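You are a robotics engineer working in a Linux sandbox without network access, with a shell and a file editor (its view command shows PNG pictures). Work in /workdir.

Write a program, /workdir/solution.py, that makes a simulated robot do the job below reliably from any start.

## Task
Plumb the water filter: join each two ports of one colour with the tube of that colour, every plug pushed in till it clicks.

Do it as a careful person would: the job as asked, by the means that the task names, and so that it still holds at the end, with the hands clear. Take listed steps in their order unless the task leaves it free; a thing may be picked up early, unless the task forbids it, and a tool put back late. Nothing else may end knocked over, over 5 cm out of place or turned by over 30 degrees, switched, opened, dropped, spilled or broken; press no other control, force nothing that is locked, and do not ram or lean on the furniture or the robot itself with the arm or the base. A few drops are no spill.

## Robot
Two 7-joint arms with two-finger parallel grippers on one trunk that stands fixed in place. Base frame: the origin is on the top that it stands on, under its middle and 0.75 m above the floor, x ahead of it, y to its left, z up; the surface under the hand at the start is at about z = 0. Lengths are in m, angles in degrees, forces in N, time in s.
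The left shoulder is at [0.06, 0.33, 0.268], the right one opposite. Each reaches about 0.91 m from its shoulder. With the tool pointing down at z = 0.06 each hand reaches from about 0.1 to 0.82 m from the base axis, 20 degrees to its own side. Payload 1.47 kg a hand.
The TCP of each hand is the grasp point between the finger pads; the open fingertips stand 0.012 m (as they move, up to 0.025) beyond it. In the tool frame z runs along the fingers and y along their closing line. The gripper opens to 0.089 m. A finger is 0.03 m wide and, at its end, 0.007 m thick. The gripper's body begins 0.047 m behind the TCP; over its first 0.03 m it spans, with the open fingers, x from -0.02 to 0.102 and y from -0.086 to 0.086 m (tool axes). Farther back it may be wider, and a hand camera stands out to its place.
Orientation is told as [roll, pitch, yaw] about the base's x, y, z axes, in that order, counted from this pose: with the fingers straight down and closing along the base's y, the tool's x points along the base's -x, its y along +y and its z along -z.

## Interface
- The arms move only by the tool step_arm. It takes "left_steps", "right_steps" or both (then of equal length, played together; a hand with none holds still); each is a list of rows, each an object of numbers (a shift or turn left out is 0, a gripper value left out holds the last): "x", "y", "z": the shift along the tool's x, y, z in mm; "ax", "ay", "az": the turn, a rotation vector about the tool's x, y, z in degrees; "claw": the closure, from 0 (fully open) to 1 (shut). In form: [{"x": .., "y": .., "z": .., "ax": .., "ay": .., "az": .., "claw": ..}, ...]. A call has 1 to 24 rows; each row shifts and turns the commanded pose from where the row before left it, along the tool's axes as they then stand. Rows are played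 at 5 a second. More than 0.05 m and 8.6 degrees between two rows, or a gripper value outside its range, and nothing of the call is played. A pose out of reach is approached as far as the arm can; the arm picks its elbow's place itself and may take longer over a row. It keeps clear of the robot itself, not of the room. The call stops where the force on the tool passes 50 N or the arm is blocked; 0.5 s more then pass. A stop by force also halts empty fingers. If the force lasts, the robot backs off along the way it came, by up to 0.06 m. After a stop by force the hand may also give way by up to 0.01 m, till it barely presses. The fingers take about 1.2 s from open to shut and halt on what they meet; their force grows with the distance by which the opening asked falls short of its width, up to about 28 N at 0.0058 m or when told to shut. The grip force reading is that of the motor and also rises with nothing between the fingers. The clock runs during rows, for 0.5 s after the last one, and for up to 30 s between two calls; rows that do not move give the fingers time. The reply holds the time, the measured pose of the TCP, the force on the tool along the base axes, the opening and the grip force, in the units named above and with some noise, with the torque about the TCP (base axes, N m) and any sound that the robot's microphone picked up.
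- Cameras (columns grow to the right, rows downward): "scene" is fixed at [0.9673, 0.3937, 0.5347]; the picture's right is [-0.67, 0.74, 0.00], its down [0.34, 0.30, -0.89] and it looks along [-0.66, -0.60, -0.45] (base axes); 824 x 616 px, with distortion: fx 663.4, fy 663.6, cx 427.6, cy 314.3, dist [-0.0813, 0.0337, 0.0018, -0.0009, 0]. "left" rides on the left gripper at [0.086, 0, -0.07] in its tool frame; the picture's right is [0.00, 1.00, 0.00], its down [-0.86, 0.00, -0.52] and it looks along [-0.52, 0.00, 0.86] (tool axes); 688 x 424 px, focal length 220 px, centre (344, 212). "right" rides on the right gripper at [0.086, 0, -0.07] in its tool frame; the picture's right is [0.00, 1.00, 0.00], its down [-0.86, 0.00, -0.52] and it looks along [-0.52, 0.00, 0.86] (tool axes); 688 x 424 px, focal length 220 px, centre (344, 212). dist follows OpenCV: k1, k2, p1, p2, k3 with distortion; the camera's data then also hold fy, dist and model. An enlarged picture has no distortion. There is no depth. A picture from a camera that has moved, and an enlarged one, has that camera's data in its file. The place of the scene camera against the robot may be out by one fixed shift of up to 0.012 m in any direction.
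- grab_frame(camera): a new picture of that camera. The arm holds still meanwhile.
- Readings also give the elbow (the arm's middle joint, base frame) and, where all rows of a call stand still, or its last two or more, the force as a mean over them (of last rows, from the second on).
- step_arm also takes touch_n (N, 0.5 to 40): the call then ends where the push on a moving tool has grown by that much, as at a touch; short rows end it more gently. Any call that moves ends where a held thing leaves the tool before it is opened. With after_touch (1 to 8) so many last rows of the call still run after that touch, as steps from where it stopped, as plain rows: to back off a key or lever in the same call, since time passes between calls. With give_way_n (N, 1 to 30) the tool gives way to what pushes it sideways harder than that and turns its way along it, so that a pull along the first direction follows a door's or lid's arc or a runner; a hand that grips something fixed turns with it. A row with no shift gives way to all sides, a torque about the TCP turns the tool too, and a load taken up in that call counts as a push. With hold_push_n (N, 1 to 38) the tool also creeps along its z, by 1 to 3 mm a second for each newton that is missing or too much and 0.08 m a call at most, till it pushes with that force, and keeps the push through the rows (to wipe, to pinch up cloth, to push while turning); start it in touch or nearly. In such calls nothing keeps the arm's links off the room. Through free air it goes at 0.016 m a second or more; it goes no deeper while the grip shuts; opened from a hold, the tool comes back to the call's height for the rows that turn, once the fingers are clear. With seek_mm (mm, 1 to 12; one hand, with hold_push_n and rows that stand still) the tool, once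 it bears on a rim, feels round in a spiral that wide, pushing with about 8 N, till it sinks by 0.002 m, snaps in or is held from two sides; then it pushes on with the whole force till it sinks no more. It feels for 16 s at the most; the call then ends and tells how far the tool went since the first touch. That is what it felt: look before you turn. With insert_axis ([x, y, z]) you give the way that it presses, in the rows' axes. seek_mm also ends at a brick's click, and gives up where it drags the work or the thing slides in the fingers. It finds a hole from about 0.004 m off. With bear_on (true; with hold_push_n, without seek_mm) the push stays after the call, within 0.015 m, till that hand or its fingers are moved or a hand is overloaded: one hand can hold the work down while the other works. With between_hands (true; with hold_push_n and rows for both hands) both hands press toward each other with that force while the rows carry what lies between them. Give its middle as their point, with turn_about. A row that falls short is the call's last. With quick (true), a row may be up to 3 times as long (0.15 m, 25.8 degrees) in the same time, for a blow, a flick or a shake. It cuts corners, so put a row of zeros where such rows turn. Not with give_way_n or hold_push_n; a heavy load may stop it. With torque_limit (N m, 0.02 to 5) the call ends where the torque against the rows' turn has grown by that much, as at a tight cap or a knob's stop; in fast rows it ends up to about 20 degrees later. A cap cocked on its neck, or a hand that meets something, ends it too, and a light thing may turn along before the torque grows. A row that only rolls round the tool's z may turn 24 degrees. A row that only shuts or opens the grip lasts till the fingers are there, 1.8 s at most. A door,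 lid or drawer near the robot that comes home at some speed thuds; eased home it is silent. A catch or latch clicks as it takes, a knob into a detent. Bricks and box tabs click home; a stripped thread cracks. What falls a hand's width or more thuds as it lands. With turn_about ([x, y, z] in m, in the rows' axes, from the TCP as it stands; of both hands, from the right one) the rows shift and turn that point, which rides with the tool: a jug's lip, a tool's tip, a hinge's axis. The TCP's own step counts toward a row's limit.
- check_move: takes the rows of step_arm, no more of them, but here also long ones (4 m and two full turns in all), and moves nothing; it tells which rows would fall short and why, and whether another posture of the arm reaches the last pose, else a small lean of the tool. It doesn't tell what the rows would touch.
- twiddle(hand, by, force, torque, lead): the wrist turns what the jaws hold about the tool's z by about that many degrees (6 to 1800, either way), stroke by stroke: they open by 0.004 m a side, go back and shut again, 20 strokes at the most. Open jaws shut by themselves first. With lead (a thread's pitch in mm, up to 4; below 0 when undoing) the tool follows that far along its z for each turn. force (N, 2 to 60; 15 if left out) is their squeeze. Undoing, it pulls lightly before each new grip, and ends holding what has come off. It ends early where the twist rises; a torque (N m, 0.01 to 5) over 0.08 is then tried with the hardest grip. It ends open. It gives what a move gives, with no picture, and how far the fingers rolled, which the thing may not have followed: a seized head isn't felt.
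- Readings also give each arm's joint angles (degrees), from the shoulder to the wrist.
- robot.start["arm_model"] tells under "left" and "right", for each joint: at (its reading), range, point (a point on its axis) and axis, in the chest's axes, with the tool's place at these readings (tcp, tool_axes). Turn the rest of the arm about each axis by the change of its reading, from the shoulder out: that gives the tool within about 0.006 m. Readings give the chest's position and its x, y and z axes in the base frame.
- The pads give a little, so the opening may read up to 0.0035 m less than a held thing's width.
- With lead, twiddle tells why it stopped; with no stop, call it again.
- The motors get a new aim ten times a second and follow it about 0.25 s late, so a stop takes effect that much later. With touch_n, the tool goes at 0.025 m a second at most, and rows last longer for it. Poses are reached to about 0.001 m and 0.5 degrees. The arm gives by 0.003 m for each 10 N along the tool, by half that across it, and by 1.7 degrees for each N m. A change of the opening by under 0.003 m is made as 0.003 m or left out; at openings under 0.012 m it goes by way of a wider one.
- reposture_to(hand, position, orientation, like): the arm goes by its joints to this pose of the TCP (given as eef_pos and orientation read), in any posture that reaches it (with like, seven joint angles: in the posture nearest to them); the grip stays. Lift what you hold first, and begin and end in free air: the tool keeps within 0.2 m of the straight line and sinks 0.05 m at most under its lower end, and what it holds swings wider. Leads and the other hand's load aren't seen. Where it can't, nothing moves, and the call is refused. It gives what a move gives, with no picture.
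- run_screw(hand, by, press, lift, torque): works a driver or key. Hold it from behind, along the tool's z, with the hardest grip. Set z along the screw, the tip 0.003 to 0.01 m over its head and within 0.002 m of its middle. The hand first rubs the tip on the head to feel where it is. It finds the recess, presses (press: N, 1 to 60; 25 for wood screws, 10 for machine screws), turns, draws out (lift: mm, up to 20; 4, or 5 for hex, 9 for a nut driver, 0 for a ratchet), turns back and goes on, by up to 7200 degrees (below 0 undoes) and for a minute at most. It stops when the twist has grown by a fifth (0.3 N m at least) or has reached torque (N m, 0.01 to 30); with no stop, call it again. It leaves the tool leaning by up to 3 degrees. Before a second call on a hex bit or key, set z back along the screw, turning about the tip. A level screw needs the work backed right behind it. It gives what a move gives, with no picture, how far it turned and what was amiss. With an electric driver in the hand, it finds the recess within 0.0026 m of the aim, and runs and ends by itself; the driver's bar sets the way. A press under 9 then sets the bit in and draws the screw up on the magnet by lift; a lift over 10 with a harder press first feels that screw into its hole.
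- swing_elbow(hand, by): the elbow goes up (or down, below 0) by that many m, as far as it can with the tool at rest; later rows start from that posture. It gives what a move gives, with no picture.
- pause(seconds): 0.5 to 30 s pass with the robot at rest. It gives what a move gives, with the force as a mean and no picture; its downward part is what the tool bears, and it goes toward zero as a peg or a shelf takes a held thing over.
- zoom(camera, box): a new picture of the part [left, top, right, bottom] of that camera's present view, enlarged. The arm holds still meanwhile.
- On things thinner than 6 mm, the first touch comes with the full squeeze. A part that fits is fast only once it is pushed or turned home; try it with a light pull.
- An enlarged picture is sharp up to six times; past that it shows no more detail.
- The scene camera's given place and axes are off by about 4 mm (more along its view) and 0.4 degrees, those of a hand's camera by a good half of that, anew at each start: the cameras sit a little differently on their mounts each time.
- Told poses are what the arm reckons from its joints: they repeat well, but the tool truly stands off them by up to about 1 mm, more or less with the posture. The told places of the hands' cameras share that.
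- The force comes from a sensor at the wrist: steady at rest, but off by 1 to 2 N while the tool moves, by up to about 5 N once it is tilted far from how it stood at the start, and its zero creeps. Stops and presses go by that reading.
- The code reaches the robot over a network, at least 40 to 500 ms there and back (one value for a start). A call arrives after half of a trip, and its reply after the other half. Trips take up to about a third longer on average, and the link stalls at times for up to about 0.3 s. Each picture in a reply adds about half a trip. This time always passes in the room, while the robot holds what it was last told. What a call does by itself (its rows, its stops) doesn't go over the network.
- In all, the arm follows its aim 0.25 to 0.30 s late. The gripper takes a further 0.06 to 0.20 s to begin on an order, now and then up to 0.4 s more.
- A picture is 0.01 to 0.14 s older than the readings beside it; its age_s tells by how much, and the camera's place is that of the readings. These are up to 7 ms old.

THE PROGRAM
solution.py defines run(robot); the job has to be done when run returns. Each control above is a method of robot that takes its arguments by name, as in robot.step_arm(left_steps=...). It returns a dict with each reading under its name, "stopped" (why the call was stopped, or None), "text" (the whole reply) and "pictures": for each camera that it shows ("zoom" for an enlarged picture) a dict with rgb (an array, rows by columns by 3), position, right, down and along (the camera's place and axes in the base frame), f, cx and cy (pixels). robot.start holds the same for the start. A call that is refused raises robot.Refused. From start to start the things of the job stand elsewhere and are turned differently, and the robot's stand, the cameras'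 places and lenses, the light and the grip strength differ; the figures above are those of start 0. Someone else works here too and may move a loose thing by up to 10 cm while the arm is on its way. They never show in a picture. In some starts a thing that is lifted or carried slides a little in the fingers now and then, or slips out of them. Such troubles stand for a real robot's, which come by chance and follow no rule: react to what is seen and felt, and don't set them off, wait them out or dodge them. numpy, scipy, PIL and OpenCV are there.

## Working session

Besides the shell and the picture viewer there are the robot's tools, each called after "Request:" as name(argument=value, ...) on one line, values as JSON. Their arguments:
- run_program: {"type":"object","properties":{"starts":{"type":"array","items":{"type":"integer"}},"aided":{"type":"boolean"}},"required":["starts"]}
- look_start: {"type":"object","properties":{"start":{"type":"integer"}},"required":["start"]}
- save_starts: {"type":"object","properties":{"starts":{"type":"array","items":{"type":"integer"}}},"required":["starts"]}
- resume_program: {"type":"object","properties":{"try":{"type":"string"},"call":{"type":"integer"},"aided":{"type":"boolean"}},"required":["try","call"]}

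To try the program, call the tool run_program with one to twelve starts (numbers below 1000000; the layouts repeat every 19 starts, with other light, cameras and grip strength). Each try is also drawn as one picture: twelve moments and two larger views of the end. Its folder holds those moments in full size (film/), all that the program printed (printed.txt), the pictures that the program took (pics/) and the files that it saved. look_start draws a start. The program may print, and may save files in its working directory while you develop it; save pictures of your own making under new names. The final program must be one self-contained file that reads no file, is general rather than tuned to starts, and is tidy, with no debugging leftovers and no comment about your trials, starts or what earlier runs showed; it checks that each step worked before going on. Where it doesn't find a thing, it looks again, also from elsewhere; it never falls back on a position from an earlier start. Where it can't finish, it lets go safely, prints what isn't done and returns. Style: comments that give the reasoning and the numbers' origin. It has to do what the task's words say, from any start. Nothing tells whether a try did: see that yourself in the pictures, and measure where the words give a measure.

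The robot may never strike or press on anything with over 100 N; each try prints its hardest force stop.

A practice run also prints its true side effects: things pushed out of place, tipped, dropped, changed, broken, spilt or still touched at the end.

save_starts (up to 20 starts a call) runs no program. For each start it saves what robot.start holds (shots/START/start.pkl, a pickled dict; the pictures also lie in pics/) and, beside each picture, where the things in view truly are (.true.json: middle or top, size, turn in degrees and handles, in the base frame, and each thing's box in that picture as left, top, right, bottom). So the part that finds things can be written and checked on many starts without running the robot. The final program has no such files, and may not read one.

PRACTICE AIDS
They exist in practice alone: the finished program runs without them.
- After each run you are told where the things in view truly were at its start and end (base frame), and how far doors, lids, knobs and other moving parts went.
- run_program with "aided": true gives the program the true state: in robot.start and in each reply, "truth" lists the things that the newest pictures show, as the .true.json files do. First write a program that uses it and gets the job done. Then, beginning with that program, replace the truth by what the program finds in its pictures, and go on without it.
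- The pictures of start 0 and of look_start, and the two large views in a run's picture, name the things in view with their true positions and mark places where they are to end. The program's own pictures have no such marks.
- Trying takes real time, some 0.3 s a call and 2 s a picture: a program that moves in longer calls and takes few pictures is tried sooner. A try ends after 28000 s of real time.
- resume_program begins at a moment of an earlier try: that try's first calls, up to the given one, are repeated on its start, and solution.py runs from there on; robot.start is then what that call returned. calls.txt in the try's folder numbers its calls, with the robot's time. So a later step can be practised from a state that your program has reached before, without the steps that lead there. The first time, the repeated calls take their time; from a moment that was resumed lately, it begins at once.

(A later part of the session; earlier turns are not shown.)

View /tmp/m0.png

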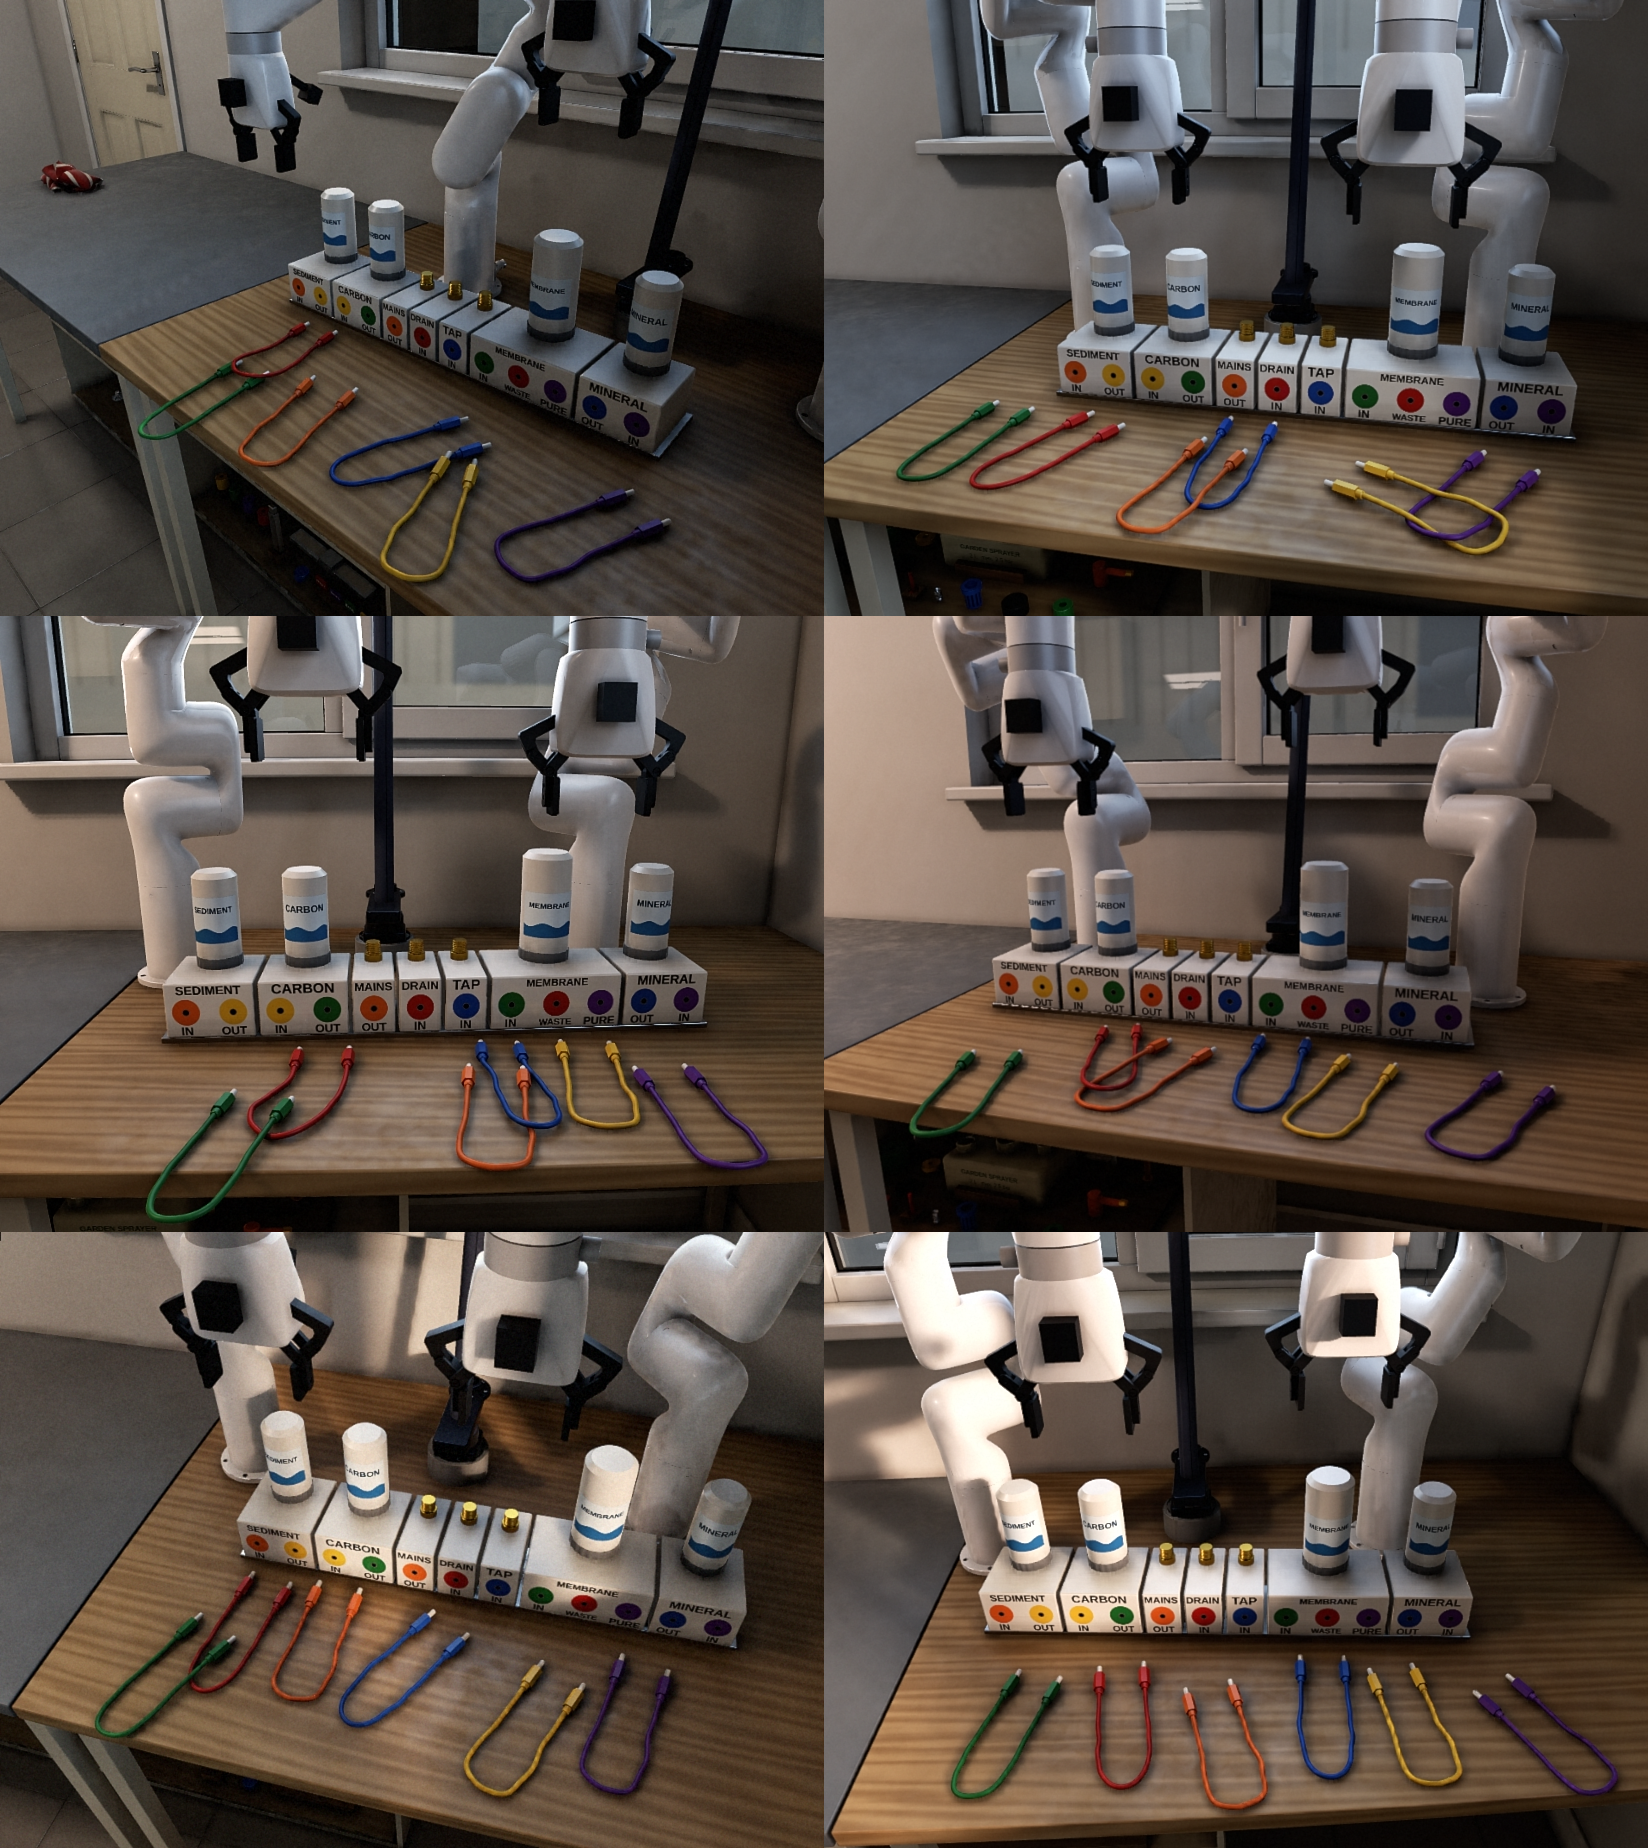

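View /tmp/m1.png

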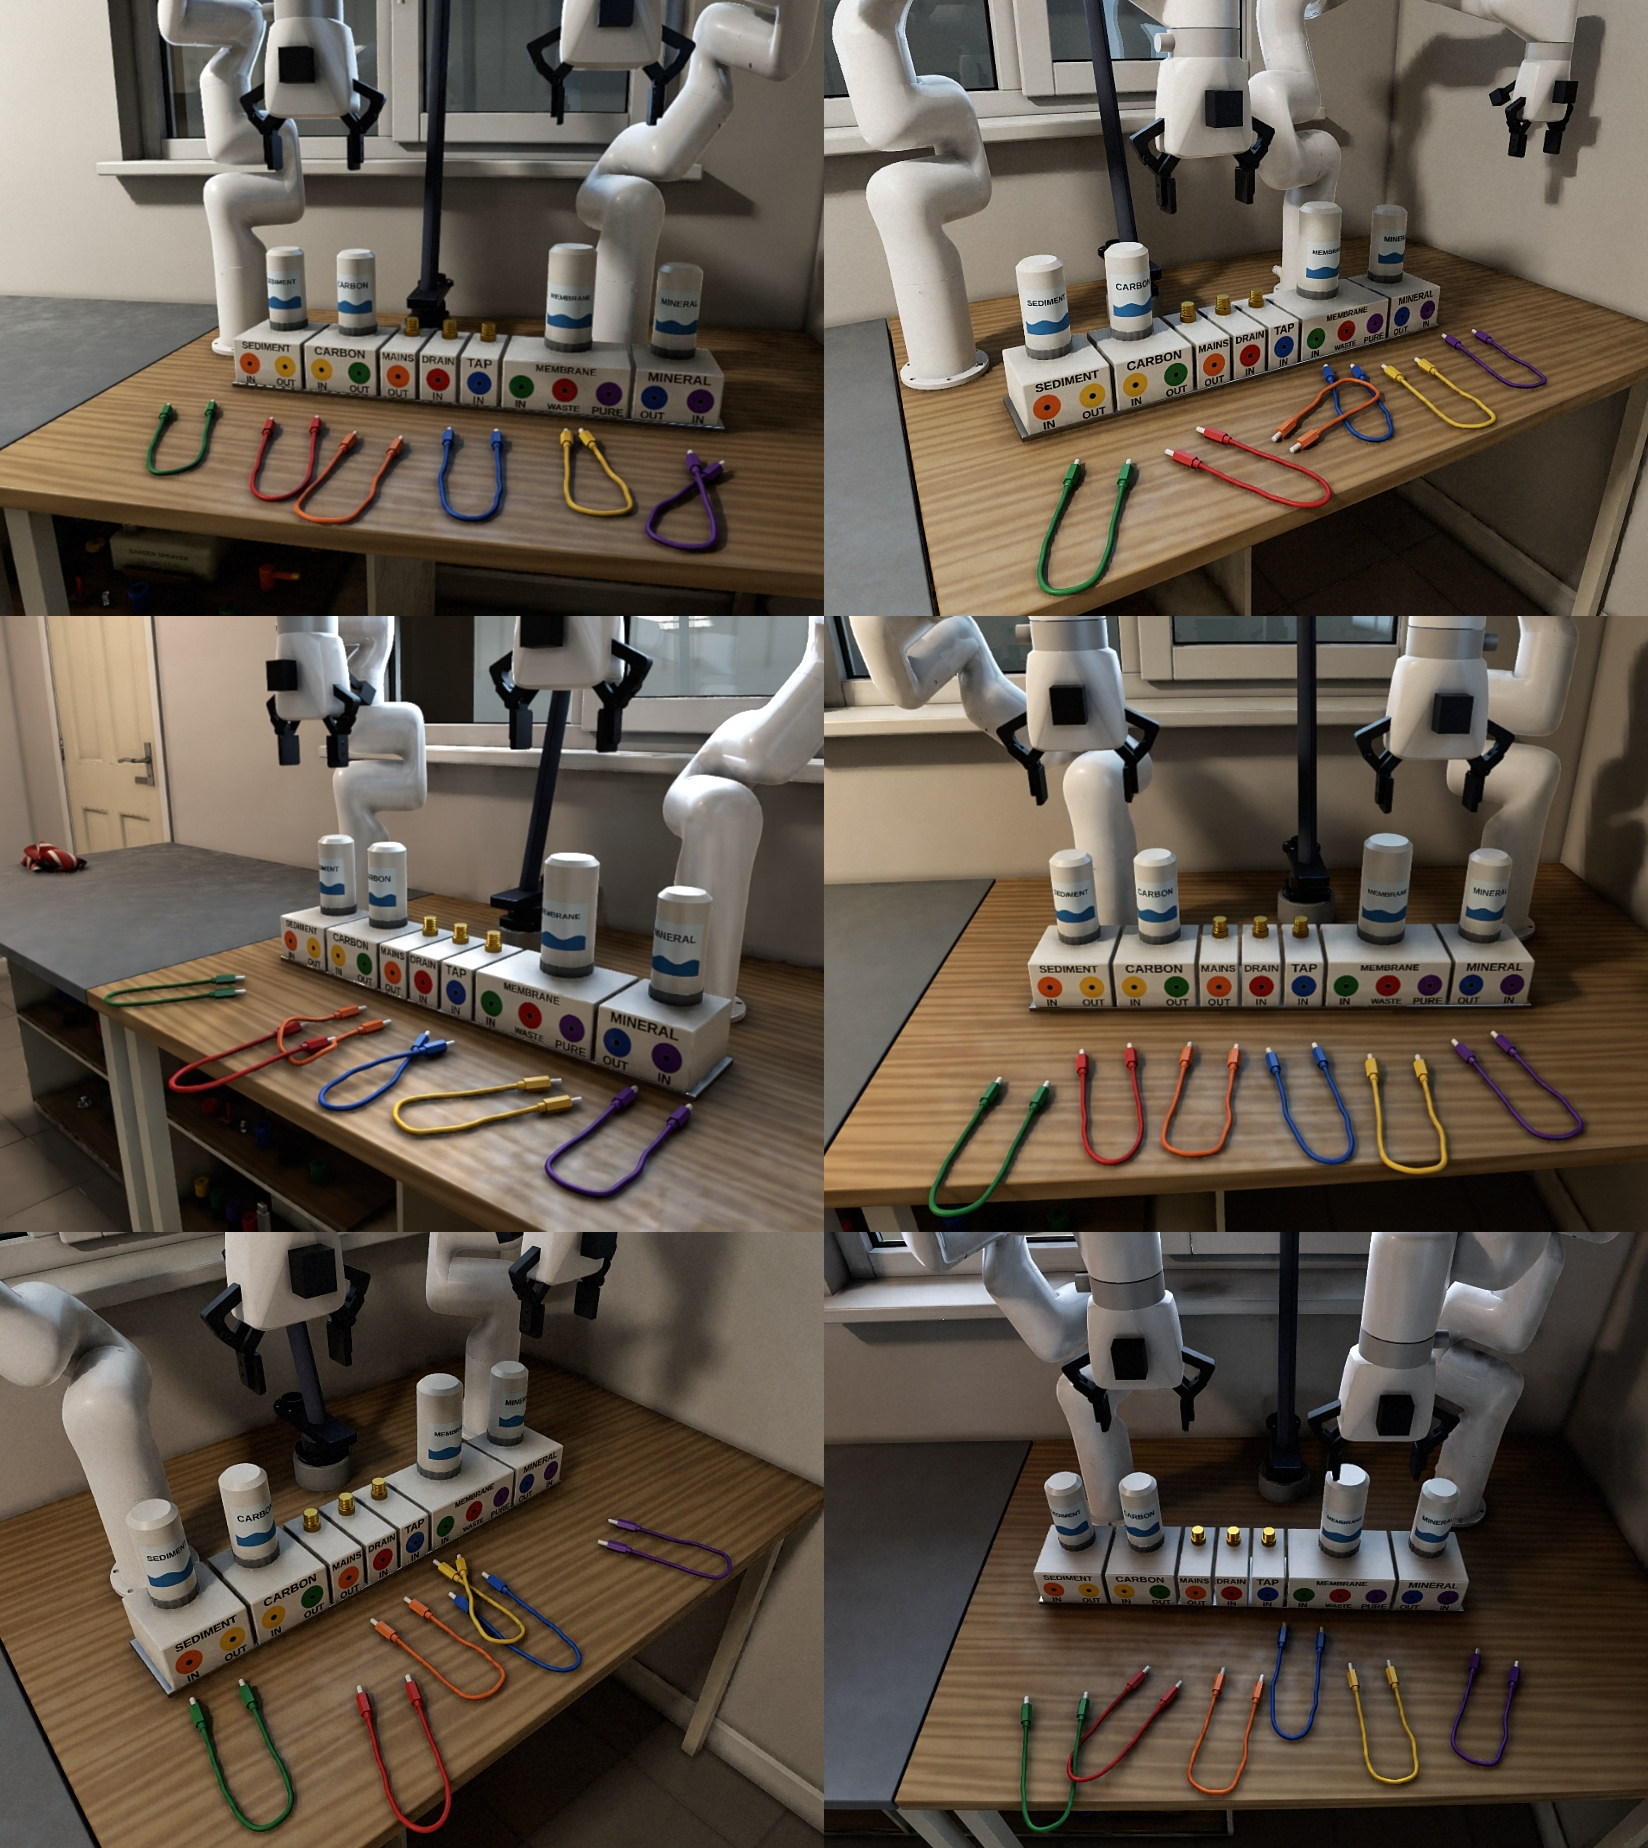

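View /tmp/m2.png

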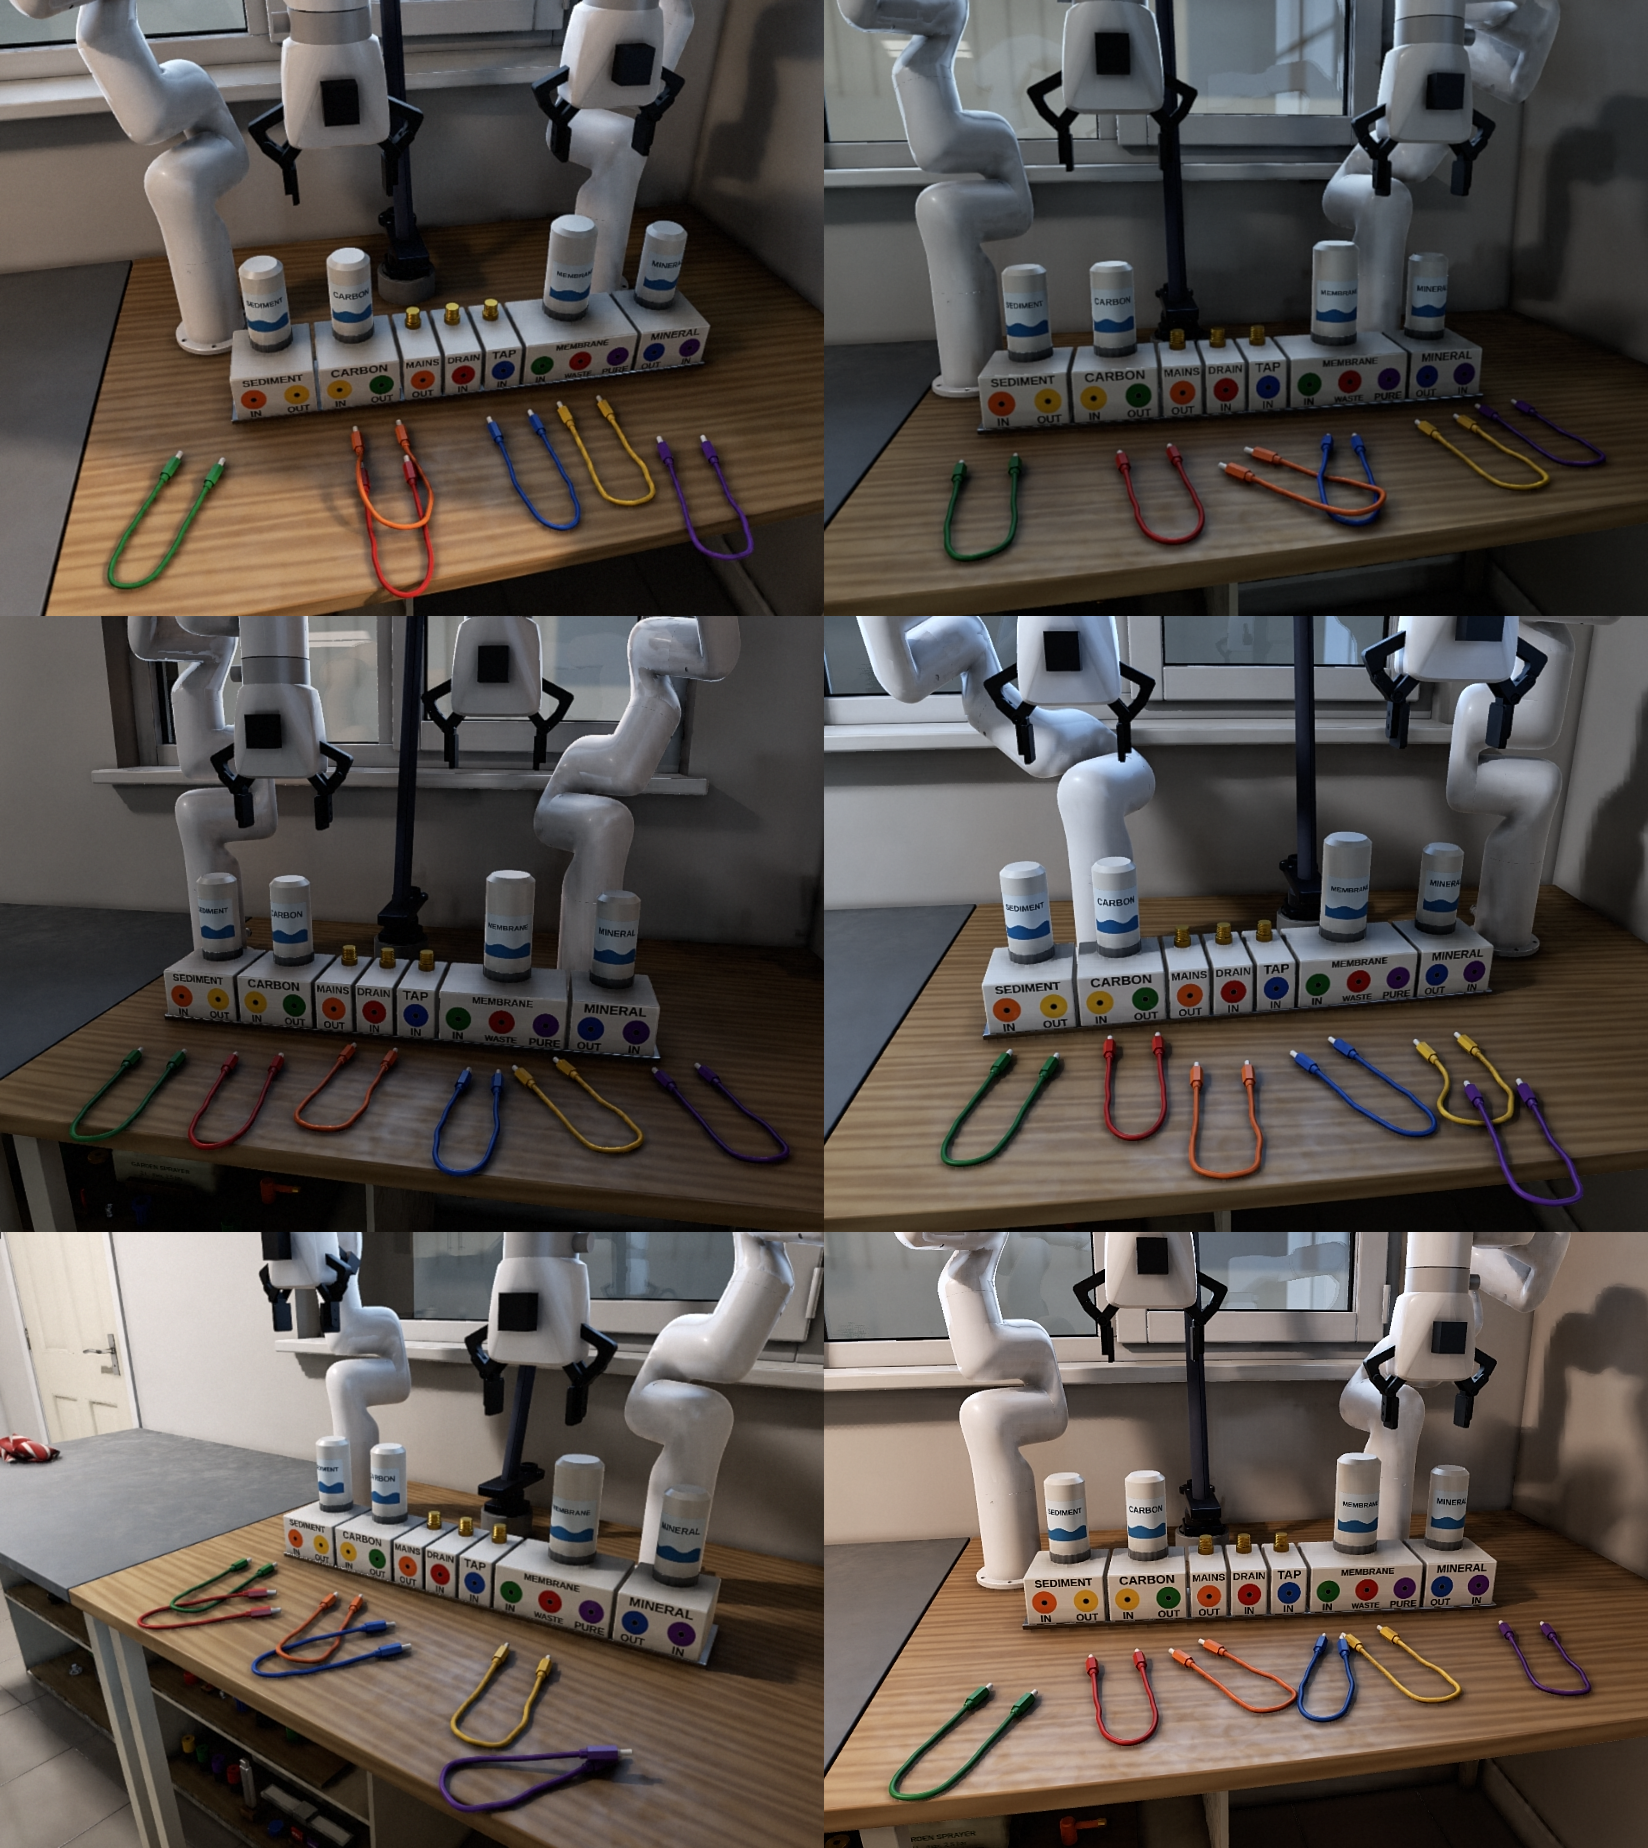

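```bash
cd /workdir; python3 -c "
import json,pickle
for i in range(19):
    s=pickle.load(open(f'shots/{i}/start.pkl','rb'))
    print('==',i,s['left_eef_pos'],s['right_eef_pos'],s['pictures']['scene']['position'],s['pictures']['scene']['f'],s['pictures']['left']['f'],s['left_joint angles'][0],s['right_joint angles'][0], s['chest position'])
    seen={}
    for c in ['scene','left','right']:
        for t in json.load(open(f'shots/{i}/pics/000_{c}.true.json'))['things']:
            seen[(t['name'],tuple(t['centre']))]=t
    print('; '.join(f\"{k[0].split()[0][0]} {t['centre'][0]:.2f},{t['centre'][1]:.2f},{t['centre'][2]*1000:.0f} {t['yaw']:.0f} {t['tilt']}\" for k,t in sorted(seen.items()) if 'plug' in k[0]))
    print(set(k[0] for k in seen if 'plug' not in k[0] and 'tube' not in k[0]))
"
```

```text
== 0 [0.3188, 0.0342, 0.4004] [0.403, -0.4478, 0.297] [0.9673 0.3937 0.5347] 663.4 219.7 39.7 -63.7 [-0.0001, 0.0001, 0.2679]
b 0.41,-0.07,7 66 90; b 0.44,-0.01,7 67 90; g 0.52,-0.35,7 99 90; g 0.53,-0.41,7 99 90; o 0.47,-0.21,7 -75 92; o 0.48,-0.28,7 -71 92; r 0.37,-0.37,7 102 90; r 0.38,-0.43,7 102 90; y 0.47,0.01,8 -63 93; y 0.49,-0.02,9 -74 97
set()
== 1 [0.4309, 0.1681, 0.3039] [0.368, -0.1334, 0.3086] [1.1178 0.1436 0.421 ] 683.6 219.7 35.4 54.0 [-0.0002, 0.0, 0.2679]
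b 0.35,-0.04,7 85 90; b 0.35,0.02,7 85 90; g 0.36,-0.37,7 81 90; g 0.37,-0.31,7 81 90; o 0.41,-0.06,7 76 90; o 0.43,-0.01,7 76 87; r 0.36,-0.23,7 64 90; r 0.39,-0.18,7 64 90; y 0.42,0.15,7 150 86; y 0.47,0.12,8 150 85
set()
== 2 [0.3981, 0.2359, 0.3038] [0.4595, -0.0548, 0.3609] [1.1331 0.0286 0.3673] 695.9 219.7 53.3 27.7 [0.0001, 0.0, 0.2681]
b 0.36,0.12,7 86 90; b 0.36,0.17,7 90 90; g 0.47,-0.15,7 79 90; g 0.49,-0.09,7 77 86; o 0.42,0.10,7 83 90; o 0.43,0.16,7 83 90; r 0.37,-0.04,7 91 90; r 0.37,-0.10,7 91 90; y 0.36,0.22,7 83 90; y 0.37,0.28,7 83 90
set()
== 3 [0.3704, 0.1251, 0.3867] [0.4142, -0.2065, 0.3127] [1.1461 0.2352 0.3454] 676.8 219.7 39.9 79.9 [-0.0, -0.0001, 0.268]
b 0.34,0.09,7 92 90; b 0.34,0.03,7 92 90; g 0.47,-0.25,7 106 90; g 0.48,-0.31,7 106 90; o 0.38,-0.09,7 76 86; o 0.40,-0.02,7 73 90; r 0.34,-0.14,7 111 90; r 0.36,-0.18,7 106 90; y 0.38,0.14,7 76 90; y 0.40,0.20,7 76 90
set()
== 4 [0.3709, 0.1249, 0.391] [0.3668, -0.1367, 0.3877] [0.9503 0.1779 0.8005] 745.4 219.7 51.3 62.4 [-0.0, -0.0001, 0.2679]
b 0.33,0.03,7 63 90; b 0.36,0.08,7 63 90; g 0.41,-0.28,7 71 90; g 0.44,-0.22,7 69 86; o 0.32,-0.13,7 90 90; o 0.32,-0.07,7 90 90; r 0.33,-0.23,7 84 90; r 0.33,-0.17,7 84 90; y 0.38,0.18,7 68 90; y 0.40,0.24,7 68 90
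set()
== 5 [0.3442, 0.187, 0.3893] [0.3814, -0.0896, 0.3847] [1.0605 0.0533 0.6892] 704.9 219.7 68.3 40.3 [-0.0001, -0.0, 0.2681]
b 0.37,0.15,7 85 90; b 0.37,0.21,7 85 90; g 0.37,-0.24,7 74 90; g 0.39,-0.18,7 74 90; o 0.41,0.06,7 102 90; o 0.42,-0.00,7 102 90; r 0.37,-0.06,7 96 90; r 0.37,-0.12,7 96 90; y 0.39,0.30,7 96 90; y 0.40,0.24,7 96 90
set()
== 6 [0.3835, 0.2585, 0.3945] [0.3854, -0.0677, 0.3441] [1.1096 0.1905 0.3628] 640.4 219.7 69.2 38.1 [0.0002, -0.0001, 0.268]
b 0.38,0.15,7 95 90; b 0.38,0.09,7 95 90; g 0.35,-0.24,7 113 90; g 0.38,-0.30,7 113 90; o 0.42,-0.03,7 87 90; o 0.42,0.04,7 87 90; r 0.38,-0.08,7 105 90; r 0.39,-0.14,7 105 90; y 0.36,0.26,7 106 90; y 0.36,0.24,7 89 90
set()
== 7 [0.2909, 0.6575, 0.2935] [0.3892, -0.045, 0.2947] [ 1.0576 -0.3715  0.4509] 658.2 219.7 -21.1 36.6 [0.0, 0.0, 0.268]
b 0.36,0.16,7 63 90; b 0.38,0.20,7 71 90; g 0.42,-0.24,7 60 90; g 0.45,-0.18,7 60 90; o 0.46,0.02,7 -153 88; o 0.50,0.02,7 -165 86; r 0.42,-0.06,7 116 90; r 0.45,-0.12,7 116 90; y 0.41,0.24,7 82 90; y 0.42,0.30,7 82 90
set()
== 8 [0.3713, 0.2768, 0.3683] [0.3818, -0.0882, 0.3405] [0.994  0.6413 0.3815] 711.5 219.7 51.6 46.0 [-0.0, 0.0, 0.2679]
b 0.40,0.15,9 -106 89; b 0.40,0.12,9 -69 96; g 0.43,-0.25,7 55 90; g 0.46,-0.20,7 55 90; o 0.39,-0.02,7 78 90; o 0.40,0.04,7 78 90; r 0.48,-0.03,7 85 90; r 0.48,0.03,7 85 86; y 0.40,0.29,7 52 90; y 0.42,0.33,7 59 90
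set()
== 9 [0.3857, 0.069, 0.3278] [0.3459, -0.3074, 0.3341] [ 1.1233 -0.1823  0.5477] 704.5 219.7 36.8 71.1 [0.0, 0.0, 0.268]
b 0.41,-0.04,7 96 90; b 0.41,-0.10,7 96 90; g 0.45,-0.44,7 80 90; g 0.46,-0.38,7 80 90; o 0.39,-0.21,7 81 90; o 0.40,-0.15,7 81 90; r 0.39,-0.28,7 99 90; r 0.40,-0.34,7 99 90; y 0.44,0.02,7 83 90; y 0.44,0.08,7 83 90
set()
== 10 [0.3705, 0.1273, 0.3581] [0.3317, -0.2084, 0.3779] [ 0.9074 -0.5266  0.6717] 712.2 219.7 52.0 63.1 [0.0, -0.0002, 0.268]
b 0.39,0.03,7 89 90; b 0.39,-0.04,7 89 90; g 0.34,-0.40,7 79 90; g 0.35,-0.34,7 79 90; o 0.36,-0.09,7 95 90; o 0.36,-0.15,7 95 90; r 0.45,-0.24,7 67 90; r 0.47,-0.18,7 67 90; y 0.33,-0.01,9 -85 95; y 0.33,0.02,8 -125 85
set()
== 11 [0.3835, 0.08, 0.3473] [0.3393, -0.1953, 0.3904] [ 0.9925 -0.0726  0.8134] 631.4 219.7 46.9 63.9 [-0.0001, 0.0, 0.268]
b 0.37,-0.02,7 80 90; b 0.38,0.04,7 80 90; g 0.50,-0.31,7 92 85; g 0.51,-0.40,7 101 90; o 0.46,-0.12,7 76 90; o 0.47,-0.06,7 76 90; r 0.45,-0.24,7 54 90; r 0.48,-0.19,7 57 90; y 0.45,0.14,7 94 90; y 0.45,0.08,7 94 90
set()
== 12 [0.3583, 0.1582, 0.389] [0.3686, -0.134, 0.3721] [ 1.0491 -0.1868  0.6666] 703.3 219.7 62.0 58.4 [0.0, -0.0001, 0.2681]
b 0.38,0.11,7 92 90; b 0.38,0.05,7 92 90; g 0.36,-0.38,7 66 90; g 0.38,-0.32,7 66 90; o 0.36,-0.14,7 89 89; o 0.36,-0.08,7 91 90; r 0.43,-0.14,7 89 90; r 0.43,-0.08,7 89 90; y 0.37,0.15,7 89 90; y 0.37,0.21,7 89 90
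set()
== 13 [0.3915, 0.2459, 0.3169] [0.3795, -0.0956, 0.3467] [ 1.0972 -0.1066  0.3546] 659.3 219.7 75.6 45.1 [-0.0001, -0.0001, 0.268]
b 0.39,0.14,7 69 86; b 0.40,0.18,7 79 90; g 0.37,-0.23,7 96 90; g 0.38,-0.29,7 96 90; o 0.40,0.05,7 132 91; o 0.44,0.02,7 127 89; r 0.38,-0.05,7 97 90; r 0.39,-0.11,7 96 90; y 0.37,0.34,7 97 90; y 0.37,0.28,7 96 90
set()
== 14 [0.3426, 0.1898, 0.3824] [0.3885, -0.0549, 0.3132] [1.1432 0.2584 0.4209] 663.9 219.7 49.6 35.9 [-0.0, -0.0, 0.2681]
b 0.42,0.17,7 -97 92; b 0.42,0.21,7 -88 92; g 0.44,-0.20,7 98 90; g 0.45,-0.26,7 98 90; o 0.38,0.01,7 85 90; o 0.38,0.07,7 86 90; r 0.42,-0.07,7 99 90; r 0.43,-0.13,7 99 90; y 0.36,0.29,7 122 90; y 0.40,0.24,7 122 90
set()
== 15 [0.4619, 0.0286, 0.399] [0.3292, -0.3256, 0.3677] [ 1.105  -0.2404  0.4766] 711.9 219.7 22.3 64.1 [0.0001, 0.0, 0.268]
b 0.36,-0.03,7 116 90; b 0.39,-0.08,7 116 90; g 0.35,-0.44,7 77 90; g 0.37,-0.38,7 77 90; o 0.40,-0.21,7 87 90; o 0.41,-0.15,7 87 90; r 0.33,-0.25,7 92 90; r 0.33,-0.31,7 92 90; y 0.37,0.13,7 100 90; y 0.38,0.07,7 101 90
set()
== 16 [0.3962, 0.2389, 0.3178] [0.3669, -0.1352, 0.3989] [1.0169 0.5442 0.4357] 617.4 219.7 35.9 62.9 [-0.0001, 0.0, 0.268]
b 0.44,0.05,7 60 86; b 0.48,0.10,7 59 90; g 0.40,-0.23,7 101 90; g 0.41,-0.28,7 99 90; o 0.41,-0.03,7 116 90; o 0.42,-0.06,7 108 90; r 0.47,-0.17,7 54 85; r 0.51,-0.11,7 52 90; y 0.40,0.28,7 104 90; y 0.40,0.22,7 102 90
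set()
== 17 [0.3933, 0.2433, 0.3062] [0.38, -0.0945, 0.3887] [ 1.2035 -0.1357  0.4297] 691.1 219.7 75.4 41.5 [0.0001, 0.0, 0.2679]
b 0.40,0.11,8 -117 93; b 0.42,0.14,8 -102 94; g 0.46,-0.32,7 67 90; g 0.49,-0.26,7 67 90; o 0.39,-0.04,7 125 90; o 0.41,-0.08,7 119 90; r 0.40,-0.13,7 96 90; r 0.41,-0.19,7 96 90; y 0.39,0.21,7 103 90; y 0.40,0.15,7 103 90
set()
== 18 [0.3495, 0.1766, 0.3746] [0.3696, -0.1294, 0.3977] [1.0547 0.4038 0.4826] 652.9 219.7 62.4 58.4 [0.0001, -0.0001, 0.2681]
b 0.34,0.04,7 42 89; b 0.40,0.09,7 39 90; g 0.45,-0.25,7 102 90; g 0.46,-0.31,7 102 90; o 0.40,-0.05,8 -112 80; o 0.40,-0.07,10 -69 97; r 0.37,-0.14,7 114 90; r 0.39,-0.20,7 114 90; y 0.39,0.21,7 98 90; y 0.40,0.15,7 98 90
set()
```

```bash
mkdir -p /workdir/dev && cd /workdir && cat > dev/base0.py <<'EOF'
import numpy as np, cv2, pickle, time
from scipy.spatial.transform import Rotation as Rot
R0=np.diag([-1.,1,-1])
def rpy2R(o): return Rot.from_euler('xyz',o,degrees=True).as_matrix()@R0
def hand_R(yaw,pitch=0): return rpy2R([0,pitch,yaw])
class Bot:
    def __init__(s,robot):
        s.r=robot; s.last=robot.start; s.n=0
    def call(s,name,**k):
        t=time.time()
        s.last=getattr(s.r,name)(**k) if name!='check_move' else s.last
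        return s.last
    def pose(s,h):
        return np.array(s.last[h+'_eef_pos']),rpy2R(s.last[h+'_orientation'])
    def rows(s,p,R,p1,R1,step=0.045,ang=8.,claw=None):
        rv=Rot.from_matrix(R.T@R1).as_rotvec()
        n=int(max(1,np.ceil(np.linalg.norm(p1-p)/step),np.ceil(np.degrees(np.linalg.norm(rv))/ang)))
        out=[];Rk=R
        for i in range(n):
            d=Rk.T@(p1-p)/n*1000;a=np.degrees(rv)/n
            row=dict(x=d[0],y=d[1],z=d[2],ax=a[0],ay=a[1],az=a[2])
            if claw is not None: row['claw']=claw
            out.append({k:float(v) for k,v in row.items()})
            Rk=Rk@Rot.from_rotvec(rv/n).as_matrix()
        return out
    def move(s,h,p1,R1=None,step=0.045,ang=8.,claw=None,**k):
        p,R=s.pose(h)
        if R1 is None:R1=R
        rows=s.rows(p,R,np.array(p1,float),R1,step,ang,claw)
        for i in range(0,len(rows),24):
            s.call('step_arm',**{h+'_steps':rows[i:i+24]},**k)
        s.show(h)
        return s.last
    def show(s,h):
        l=s.last
        print(l['clock'],h,l[h+'_eef_pos'],l[h+'_orientation'],'F',l[h+'_ft_force'],'gap',l[h+'_finger_gap'],l[h+'_finger_force'],l[h+'_joint angles'],l['stopped'],list(l['pictures']))
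    def pic(s,cam,box=None,tag=''):
        r=s.r.grab_frame(camera=cam) if box is None else s.r.zoom(camera=cam,box=[int(b) for b in box])
        p=list(r['pictures'].values())[0]
        pickle.dump((p,{k:v for k,v in s.last.items() if k!='pictures'}),open(f'p{s.n:03d}_{cam}{tag}.pkl','wb'));s.n+=1
        return r,p
    def flip(s,h):
        p,R=s.pose(h)
        j7=s.last[h+'_joint angles'][6]
        ax=s.r.start['arm_model'][h]['axis'][6][2]
        sg=-np.sign(j7)*np.sign(ax)
        s.move(h,p,hand_R(sg*90));s.move(h,p,hand_R(180))
EOF
cat > dev/e1.py <<'EOF'
def run(robot):
    b=Bot(robot)
    t=time.time()
    r,p=b.pic('scene',[150,300,420,500]); print(time.time()-t, r['text'], {k:(v if k!='rgb' else v.shape) for k,v in p.items()}, r.keys())
    r,p=b.pic('scene',[250,410,380,510])
    b.flip('right'); print(b.last['text'],b.last.keys())
    b.move('left',[0.35,0.40,0.35]); b.flip('left')
    b.move('right',[0.42,-0.09,0.15],hand_R(180))
    t=time.time();r,p=b.pic('right');print(time.time()-t,r['text'])
    b.move('right',[0.37,-0.12,0.06],hand_R(180))
    r,p=b.pic('right')
    r,p=b.pic('right',[258,160,430,266])
    r,p=b.pic('right',[258,40,430,146])
    b.move('right',[0.37,-0.12,0.06],hand_R(180),claw=1)
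    r,p=b.pic('right')
    r,p=b.pic('scene')
    print(robot.start.get('truth'))
EOF
cat dev/base0.py dev/e1.py > solution.py
```

```text
(no output)
```

Request:
run_program(starts=[5], aided=true)

```text
start 5: the program ran to its end; ended at 21 s after 16 calls; force stops 0; side effects: none; picture: runs/003_start5/film.png
truly, at the start (base frame, m): green tube middle [0.482, -0.238, 0.004]; green plug middle [0.371, -0.238, 0.007], turned 74.0 degrees; green plug middle [0.387, -0.18, 0.007], turned 74.0 degrees; red tube middle [0.474, -0.081, 0.004]; red plug middle [0.372, -0.122, 0.007], turned 96.0 degrees; red plug middle [0.366, -0.062, 0.007], turned 96.0 degrees; orange tube middle [0.516, 0.049, 0.004]; orange plug middle [0.419, -0.001, 0.007], turned 102.0 degrees; orange plug middle [0.406, 0.058, 0.007], turned 102.0 degrees; blue tube middle [0.475, 0.17, 0.004]; blue plug middle [0.367, 0.15, 0.007], turned 85.0 degrees; blue plug middle [0.372, 0.21, 0.007], turned 85.0 degrees; yellow tube middle [0.501, 0.285, 0.004]; yellow plug middle [0.399, 0.245, 0.007], turned 96.0 degrees; yellow plug middle [0.393, 0.305, 0.007], turned 96.0 degrees; purple tube middle [0.53, 0.455, 0.004]
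truly, at the end (base frame, m): green tube middle [0.482, -0.238, 0.004]; green plug middle [0.371, -0.238, 0.007], turned 74.0 degrees; green plug middle [0.387, -0.18, 0.007], turned 74.0 degrees; red tube middle [0.474, -0.081, 0.004]; red plug middle [0.372, -0.122, 0.007], turned 96.0 degrees; red plug middle [0.366, -0.062, 0.007], turned 96.0 degrees; orange tube middle [0.516, 0.049, 0.004]; orange plug middle [0.419, -0.001, 0.007], turned 102.0 degrees; orange plug middle [0.406, 0.058, 0.007], turned 102.0 degrees; blue tube middle [0.475, 0.17, 0.004]; blue plug middle [0.367, 0.15, 0.007], turned 85.0 degrees; blue plug middle [0.372, 0.21, 0.007], turned 85.0 degrees; yellow tube middle [0.501, 0.285, 0.004]; yellow plug middle [0.399, 0.245, 0.007], turned 96.0 degrees; yellow plug middle [0.393, 0.305, 0.007], turned 96.0 degrees; purple tube middle [0.53, 0.455, 0.004]
, 34.1] None []
[{'name': 'green tube', 'centre': [0.482, -0.238, 0.004], 'corners': [[0.548, -0.237, 0.003], [0.414, -0.188, 0.007], [0.398, -0.245, 0.007], [0.538, -0.273, 0.003]], 'top_z': 0.007}, {'name': 'green plug', 'centre': [0.371, -0.238, 0.007], 'size': [0.015, 0.013, 0.043], 'yaw': 74.0, 'tilt': 90, 'foot_top_z': [0.0, 0.013]}, {'name': 'green plug', 'centre': [0.387, -0.18, 0.007], 'size': [0.015, 0.013, 0.043], 'yaw': 74.0, 'tilt': 90, 'foot_top_z': [0.0, 0.013]}, {'name': 'red tube', 'centre': [0.474, -0.081, 0.004], 'corners': [[0.539, -0.093, 0.003], [0.534, -0.057, 0.003], [0.393, -0.059, 0.007], [0.399, -0.119, 0.007]], 'top_z': 0.007}, {'name': 'red plug', 'centre': [0.372, -0.122, 0.007], 'size': [0.015, 0.013, 0.043], 'yaw': 96.0, 'tilt': 90, 'foot_top_z': [0.0, 0.013]}, {'name': 'red plug', 'centre': [0.366, -0.062, 0.007], 'size': [0.015, 0.013, 0.043], 'yaw': 96.0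, 'tilt': 90, 'foot_top_z': [0.0, 0.013]}, {'name': 'orange tube', 'centre': [0.516, 0.049, 0.004], 'corners': [[0.574, 0.031, 0.003], [0.568, 0.083, 0.003], [0.433, 0.063, 0.007], [0.445, 0.004, 0.007]], 'top_z': 0.007}, {'name': 'orange plug', 'centre': [0.419, -0.001, 0.007], 'size': [0.015, 0.013, 0.043], 'yaw': 102.0, 'tilt': 90, 'foot_top_z': [0.0, 0.013]}, {'name': 'orange plug', 'centre': [0.406, 0.058, 0.007], 'size': [0.015, 0.013, 0.043], 'yaw': 102.0, 'tilt': 90, 'foot_top_z': [0.0, 0.013]}, {'name': 'blue tube', 'centre': [0.475, 0.17, 0.004], 'corners': [[0.54, 0.183, 0.003], [0.4, 0.208, 0.007], [0.394, 0.148, 0.007], [0.536, 0.147, 0.003]], 'top_z': 0.007}, {'name': 'blue plug', 'centre': [0.367, 0.15, 0.007], 'size': [0.015, 0.013, 0.043], 'yaw': 85.0, 'tilt': 90, 'foot_top_z': [0.0, 0.013]}, {'name': 'blue plug', 'centre': [0.372, 0.21, 0.007], 'size': [0.015, 0.013, 0.043], 'yaw': 85.0, 'tilt': 90, 'foot_top_z': [0.0, 0.013]}, {'name': 'yellow tube', 'centre': [0.501, 0.285, 0.004], 'corners': [[0.557, 0.261, 0.003], [0.556, 0.313, 0.003], [0.42, 0.307, 0.007], [0.426, 0.248, 0.007]], 'top_z': 0.007}, {'name': 'yellow plug', 'centre': [0.399, 0.245, 0.007], 'size': [0.015, 0.013, 0.043], 'yaw': 96.0, 'tilt': 90, 'foot_top_z': [0.0, 0.013]}, {'name': 'yellow plug', 'centre': [0.393, 0.305, 0.007], 'size': [0.015, 0.013, 0.043], 'yaw': 96.0, 'tilt': 90, 'foot_top_z': [0.0, 0.013]}, {'name': 'purple tube', 'centre': [0.53, 0.455, 0.004], 'corners': [[0.59, 0.452, 0.003], [0.572, 0.501, 0.003], [0.446, 0.449, 0.007], [0.472, 0.395, 0.007]], 'top_z': 0.007}]
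```

```bash
cd /workdir/runs/003_start5; ls . pics film; cut -c1-700 printed.txt | head -80; cat calls.txt | cut -c1-200
```

```text
.:
calls.txt
film
film.png
p000_scene.pkl
p001_scene.pkl
p002_right.pkl
p003_right.pkl
p004_right.pkl
p005_right.pkl
p006_right.pkl
p007_scene.pkl
pics
printed.txt
solution.py

film:
00_0s.png
01_0s.png
02_6s.png
03_6s.png
04_12s.png
05_12s.png
06_19s.png
07_19s.png
08_21s.png
09_21s.png
10_21s.png
11_21s.png

pics:
000_left.json
000_left.png
000_right.json
000_right.png
000_scene.json
000_scene.png
001_zoom.json
001_zoom.png
002_zoom.json
002_zoom.png
011_right.json
011_right.png
014_right.json
014_right.png
015_zoom.json
015_zoom.png
016_zoom.json
016_zoom.png
018_right.json
018_right.png
019_scene.json
019_scene.png
2.0417397022247314 3.01 times; it has an f, cx and cy of its own {'position': array([1.0605, 0.0533, 0.6892]), 'right': array([0.0603, 0.9982, 0.    ]), 'down': array([ 0.5639, -0.0341, -0.8251]), 'along': array([-0.8236,  0.0498, -0.5649]), 'f': 2118.5, 'cx': 846.8, 'cy': 45.6, 'age_s': 0.037, 'rgb': (613, 824, 3)} dict_keys(['stopped', 'text', '3.01 times; it has an f, cx and cy of its own', 'truth', 'pictures'])
3.3 right [0.3814, -0.0898, 0.3844] [-0.2, -0.2, -90.2] F [0.0, 0.1, -0.1] gap 0.0889 0.0 [30.1, -13.7, 5.6, 105.5, 1.3, 88.5, -54.3] None []
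6.3 right [0.381, -0.0889, 0.3845] [-0.2, 0.3, -179.9] F [-0.3, -0.2, 0.1] gap 0.0889 0.1 [19.7, -14.7, 14.4, 106.1, 3.6, 87.9, 33.4] None []
clock: 6.3
left_eef_pos: [0.3442, 0.187, 0.3893]
left_orientation: [0.0, 0.0, 0.0]
left_ft_force: [0.0, -0.2, 0.1]
left_torque: [0.03, 0.01, 0.0]
left_finger_gap: 0.0889
left_finger_force: 0.0
left_joint angles: [68.3, -34.9, -27.3, 117.1, -15.2, 94.5, -135.9]
left_elbow: [0.0351, 0.4592, 0.535]
right_eef_pos: [0.381, -0.0889, 0.3845]
right_orientation: [-0.2, 0.3, -179.9]
right_ft_force: [-0.3, -0.2, 0.1]
right_torque: [0.03, -0.05, 0.01]
right_finger_gap: 0.0889
right_finger_force: 0.1
right_joint angles: [19.7, -14.7, 14.4, 106.1, 3.6, 87.9, 33.4]
right_elbow: [0.032, -0.3261, 0.5641]
right joints allow a turn about the tool's z of: [150.0, -210.0]
chest position: [-0.0001, -0.0, 0.2681]
chest axes: [[1.0, 0.0, 0.0], [0.0, 1.0, 0.0], [0.0, 0.0, 1.0]] dict_keys(['stopped', 'text', 'clock', 'left_eef_pos', 'left_orientation', 'left_ft_force', 'left_torque', 'left_finger_gap', 'left_finger_force', 'left_joint angles', 'left_elbow', 'right_eef_pos', 'right_orientation', 'right_ft_force', 'right_torque', 'right_finger_gap', 'right_finger_force', 'right_joint angles', 'right_elbow', "right joints allow a turn about the tool's z of", 'chest position', 'chest axes', 'truth', 'pictures'])
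8.7 left [0.3503, 0.4, 0.3499] [0.0, 0.0, 0.0] F [0.2, 0.2, 0.1] gap 0.0889 0.0 [56.7, -54.9, -39.7, 125.2, -32.1, 100.6, -155.3] None []
12.4 left [0.3501, 0.4005, 0.3499] [0.1, -0.1, 90.0] F [-0.1, 0.3, 0.4] gap 0.0889 0.0 [31.0, -42.0, -28.9, 127.0, -19.0, 91.3, -81.7] None []
15.4 left [0.3499, 0.4001, 0.3498] [-0.2, 0.0, 179.9] F [0.0, 0.0, 0.0] gap 0.0889 0.1 [7.5, -36.3, -14.3, 127.8, -8.6, 87.7, -3.9] None []
17.2 right [0.4199, -0.0902, 0.1508] [0.0, -0.3, -179.9] F [0.0, 0.1, 0.4] gap 0.0889 0.1 [18.5, -1.1, 15.1, 131.7, 0.5, 49.6, 33.1] None []
1.3555936813354492 taken
18.7 right [0.3692, -0.1197, 0.059] [-0.1, 0.3, -179.9] F [0.2, 0.2, 0.5] gap 0.0889 0.1 [18.7, 0.6, 15.5, 148.8, -0.4, 30.3, 34.5] None []
20.5 right [0.3712, -0.1197, 0.0601] [-0.2, 0.0, 180.0] F [0.3, 0.0, -0.1] gap 0.0073 1.6 [18.6, 0.8, 15.4, 148.2, -0.1, 31.0, 34.1] None []
[{'name': 'green tube', 'centre': [0.482, -0.238, 0.004], 'corners': [[0.548, -0.237, 0.003], [0.414, -0.188, 0.007], [0.398, -0.245, 0.007], [0.538, -0.273, 0.003]], 'top_z': 0.007}, {'name': 'green plug', 'centre': [0.371, -0.238, 0.007], 'size': [0.015, 0.013, 0.043], 'yaw': 74.0, 'tilt': 90, 'foot_top_z': [0.0, 0.013]}, {'name': 'green plug', 'centre': [0.387, -0.18, 0.007], 'size': [0.015, 0.013, 0.043], 'yaw': 74.0, 'tilt': 90, 'foot_top_z': [0.0, 0.013]}, {'name': 'red tube', 'centre': [0.474, -0.081, 0.004], 'corners': [[0.539, -0.093, 0.003], [0.534, -0.057, 0.003], [0.393, -0.059, 0.007], [0.399, -0.119, 0.007]], 'top_z': 0.007}, {'name': 'red plug', 'centre': [0.372, -0.122, 0.007
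1 0.1 s zoom
2 0.2 s zoom
3 3.3 s step_arm
4 6.3 s step_arm
5 8.7 s step_arm
6 12.4 s step_arm
7 15.4 s step_arm
8 17.2 s step_arm
9 17.3 s grab_frame
10 18.7 s step_arm
11 18.8 s grab_frame
12 18.9 s zoom
13 19.0 s zoom
14 20.5 s step_arm
15 20.6 s grab_frame
16 20.6 s grab_frame
```

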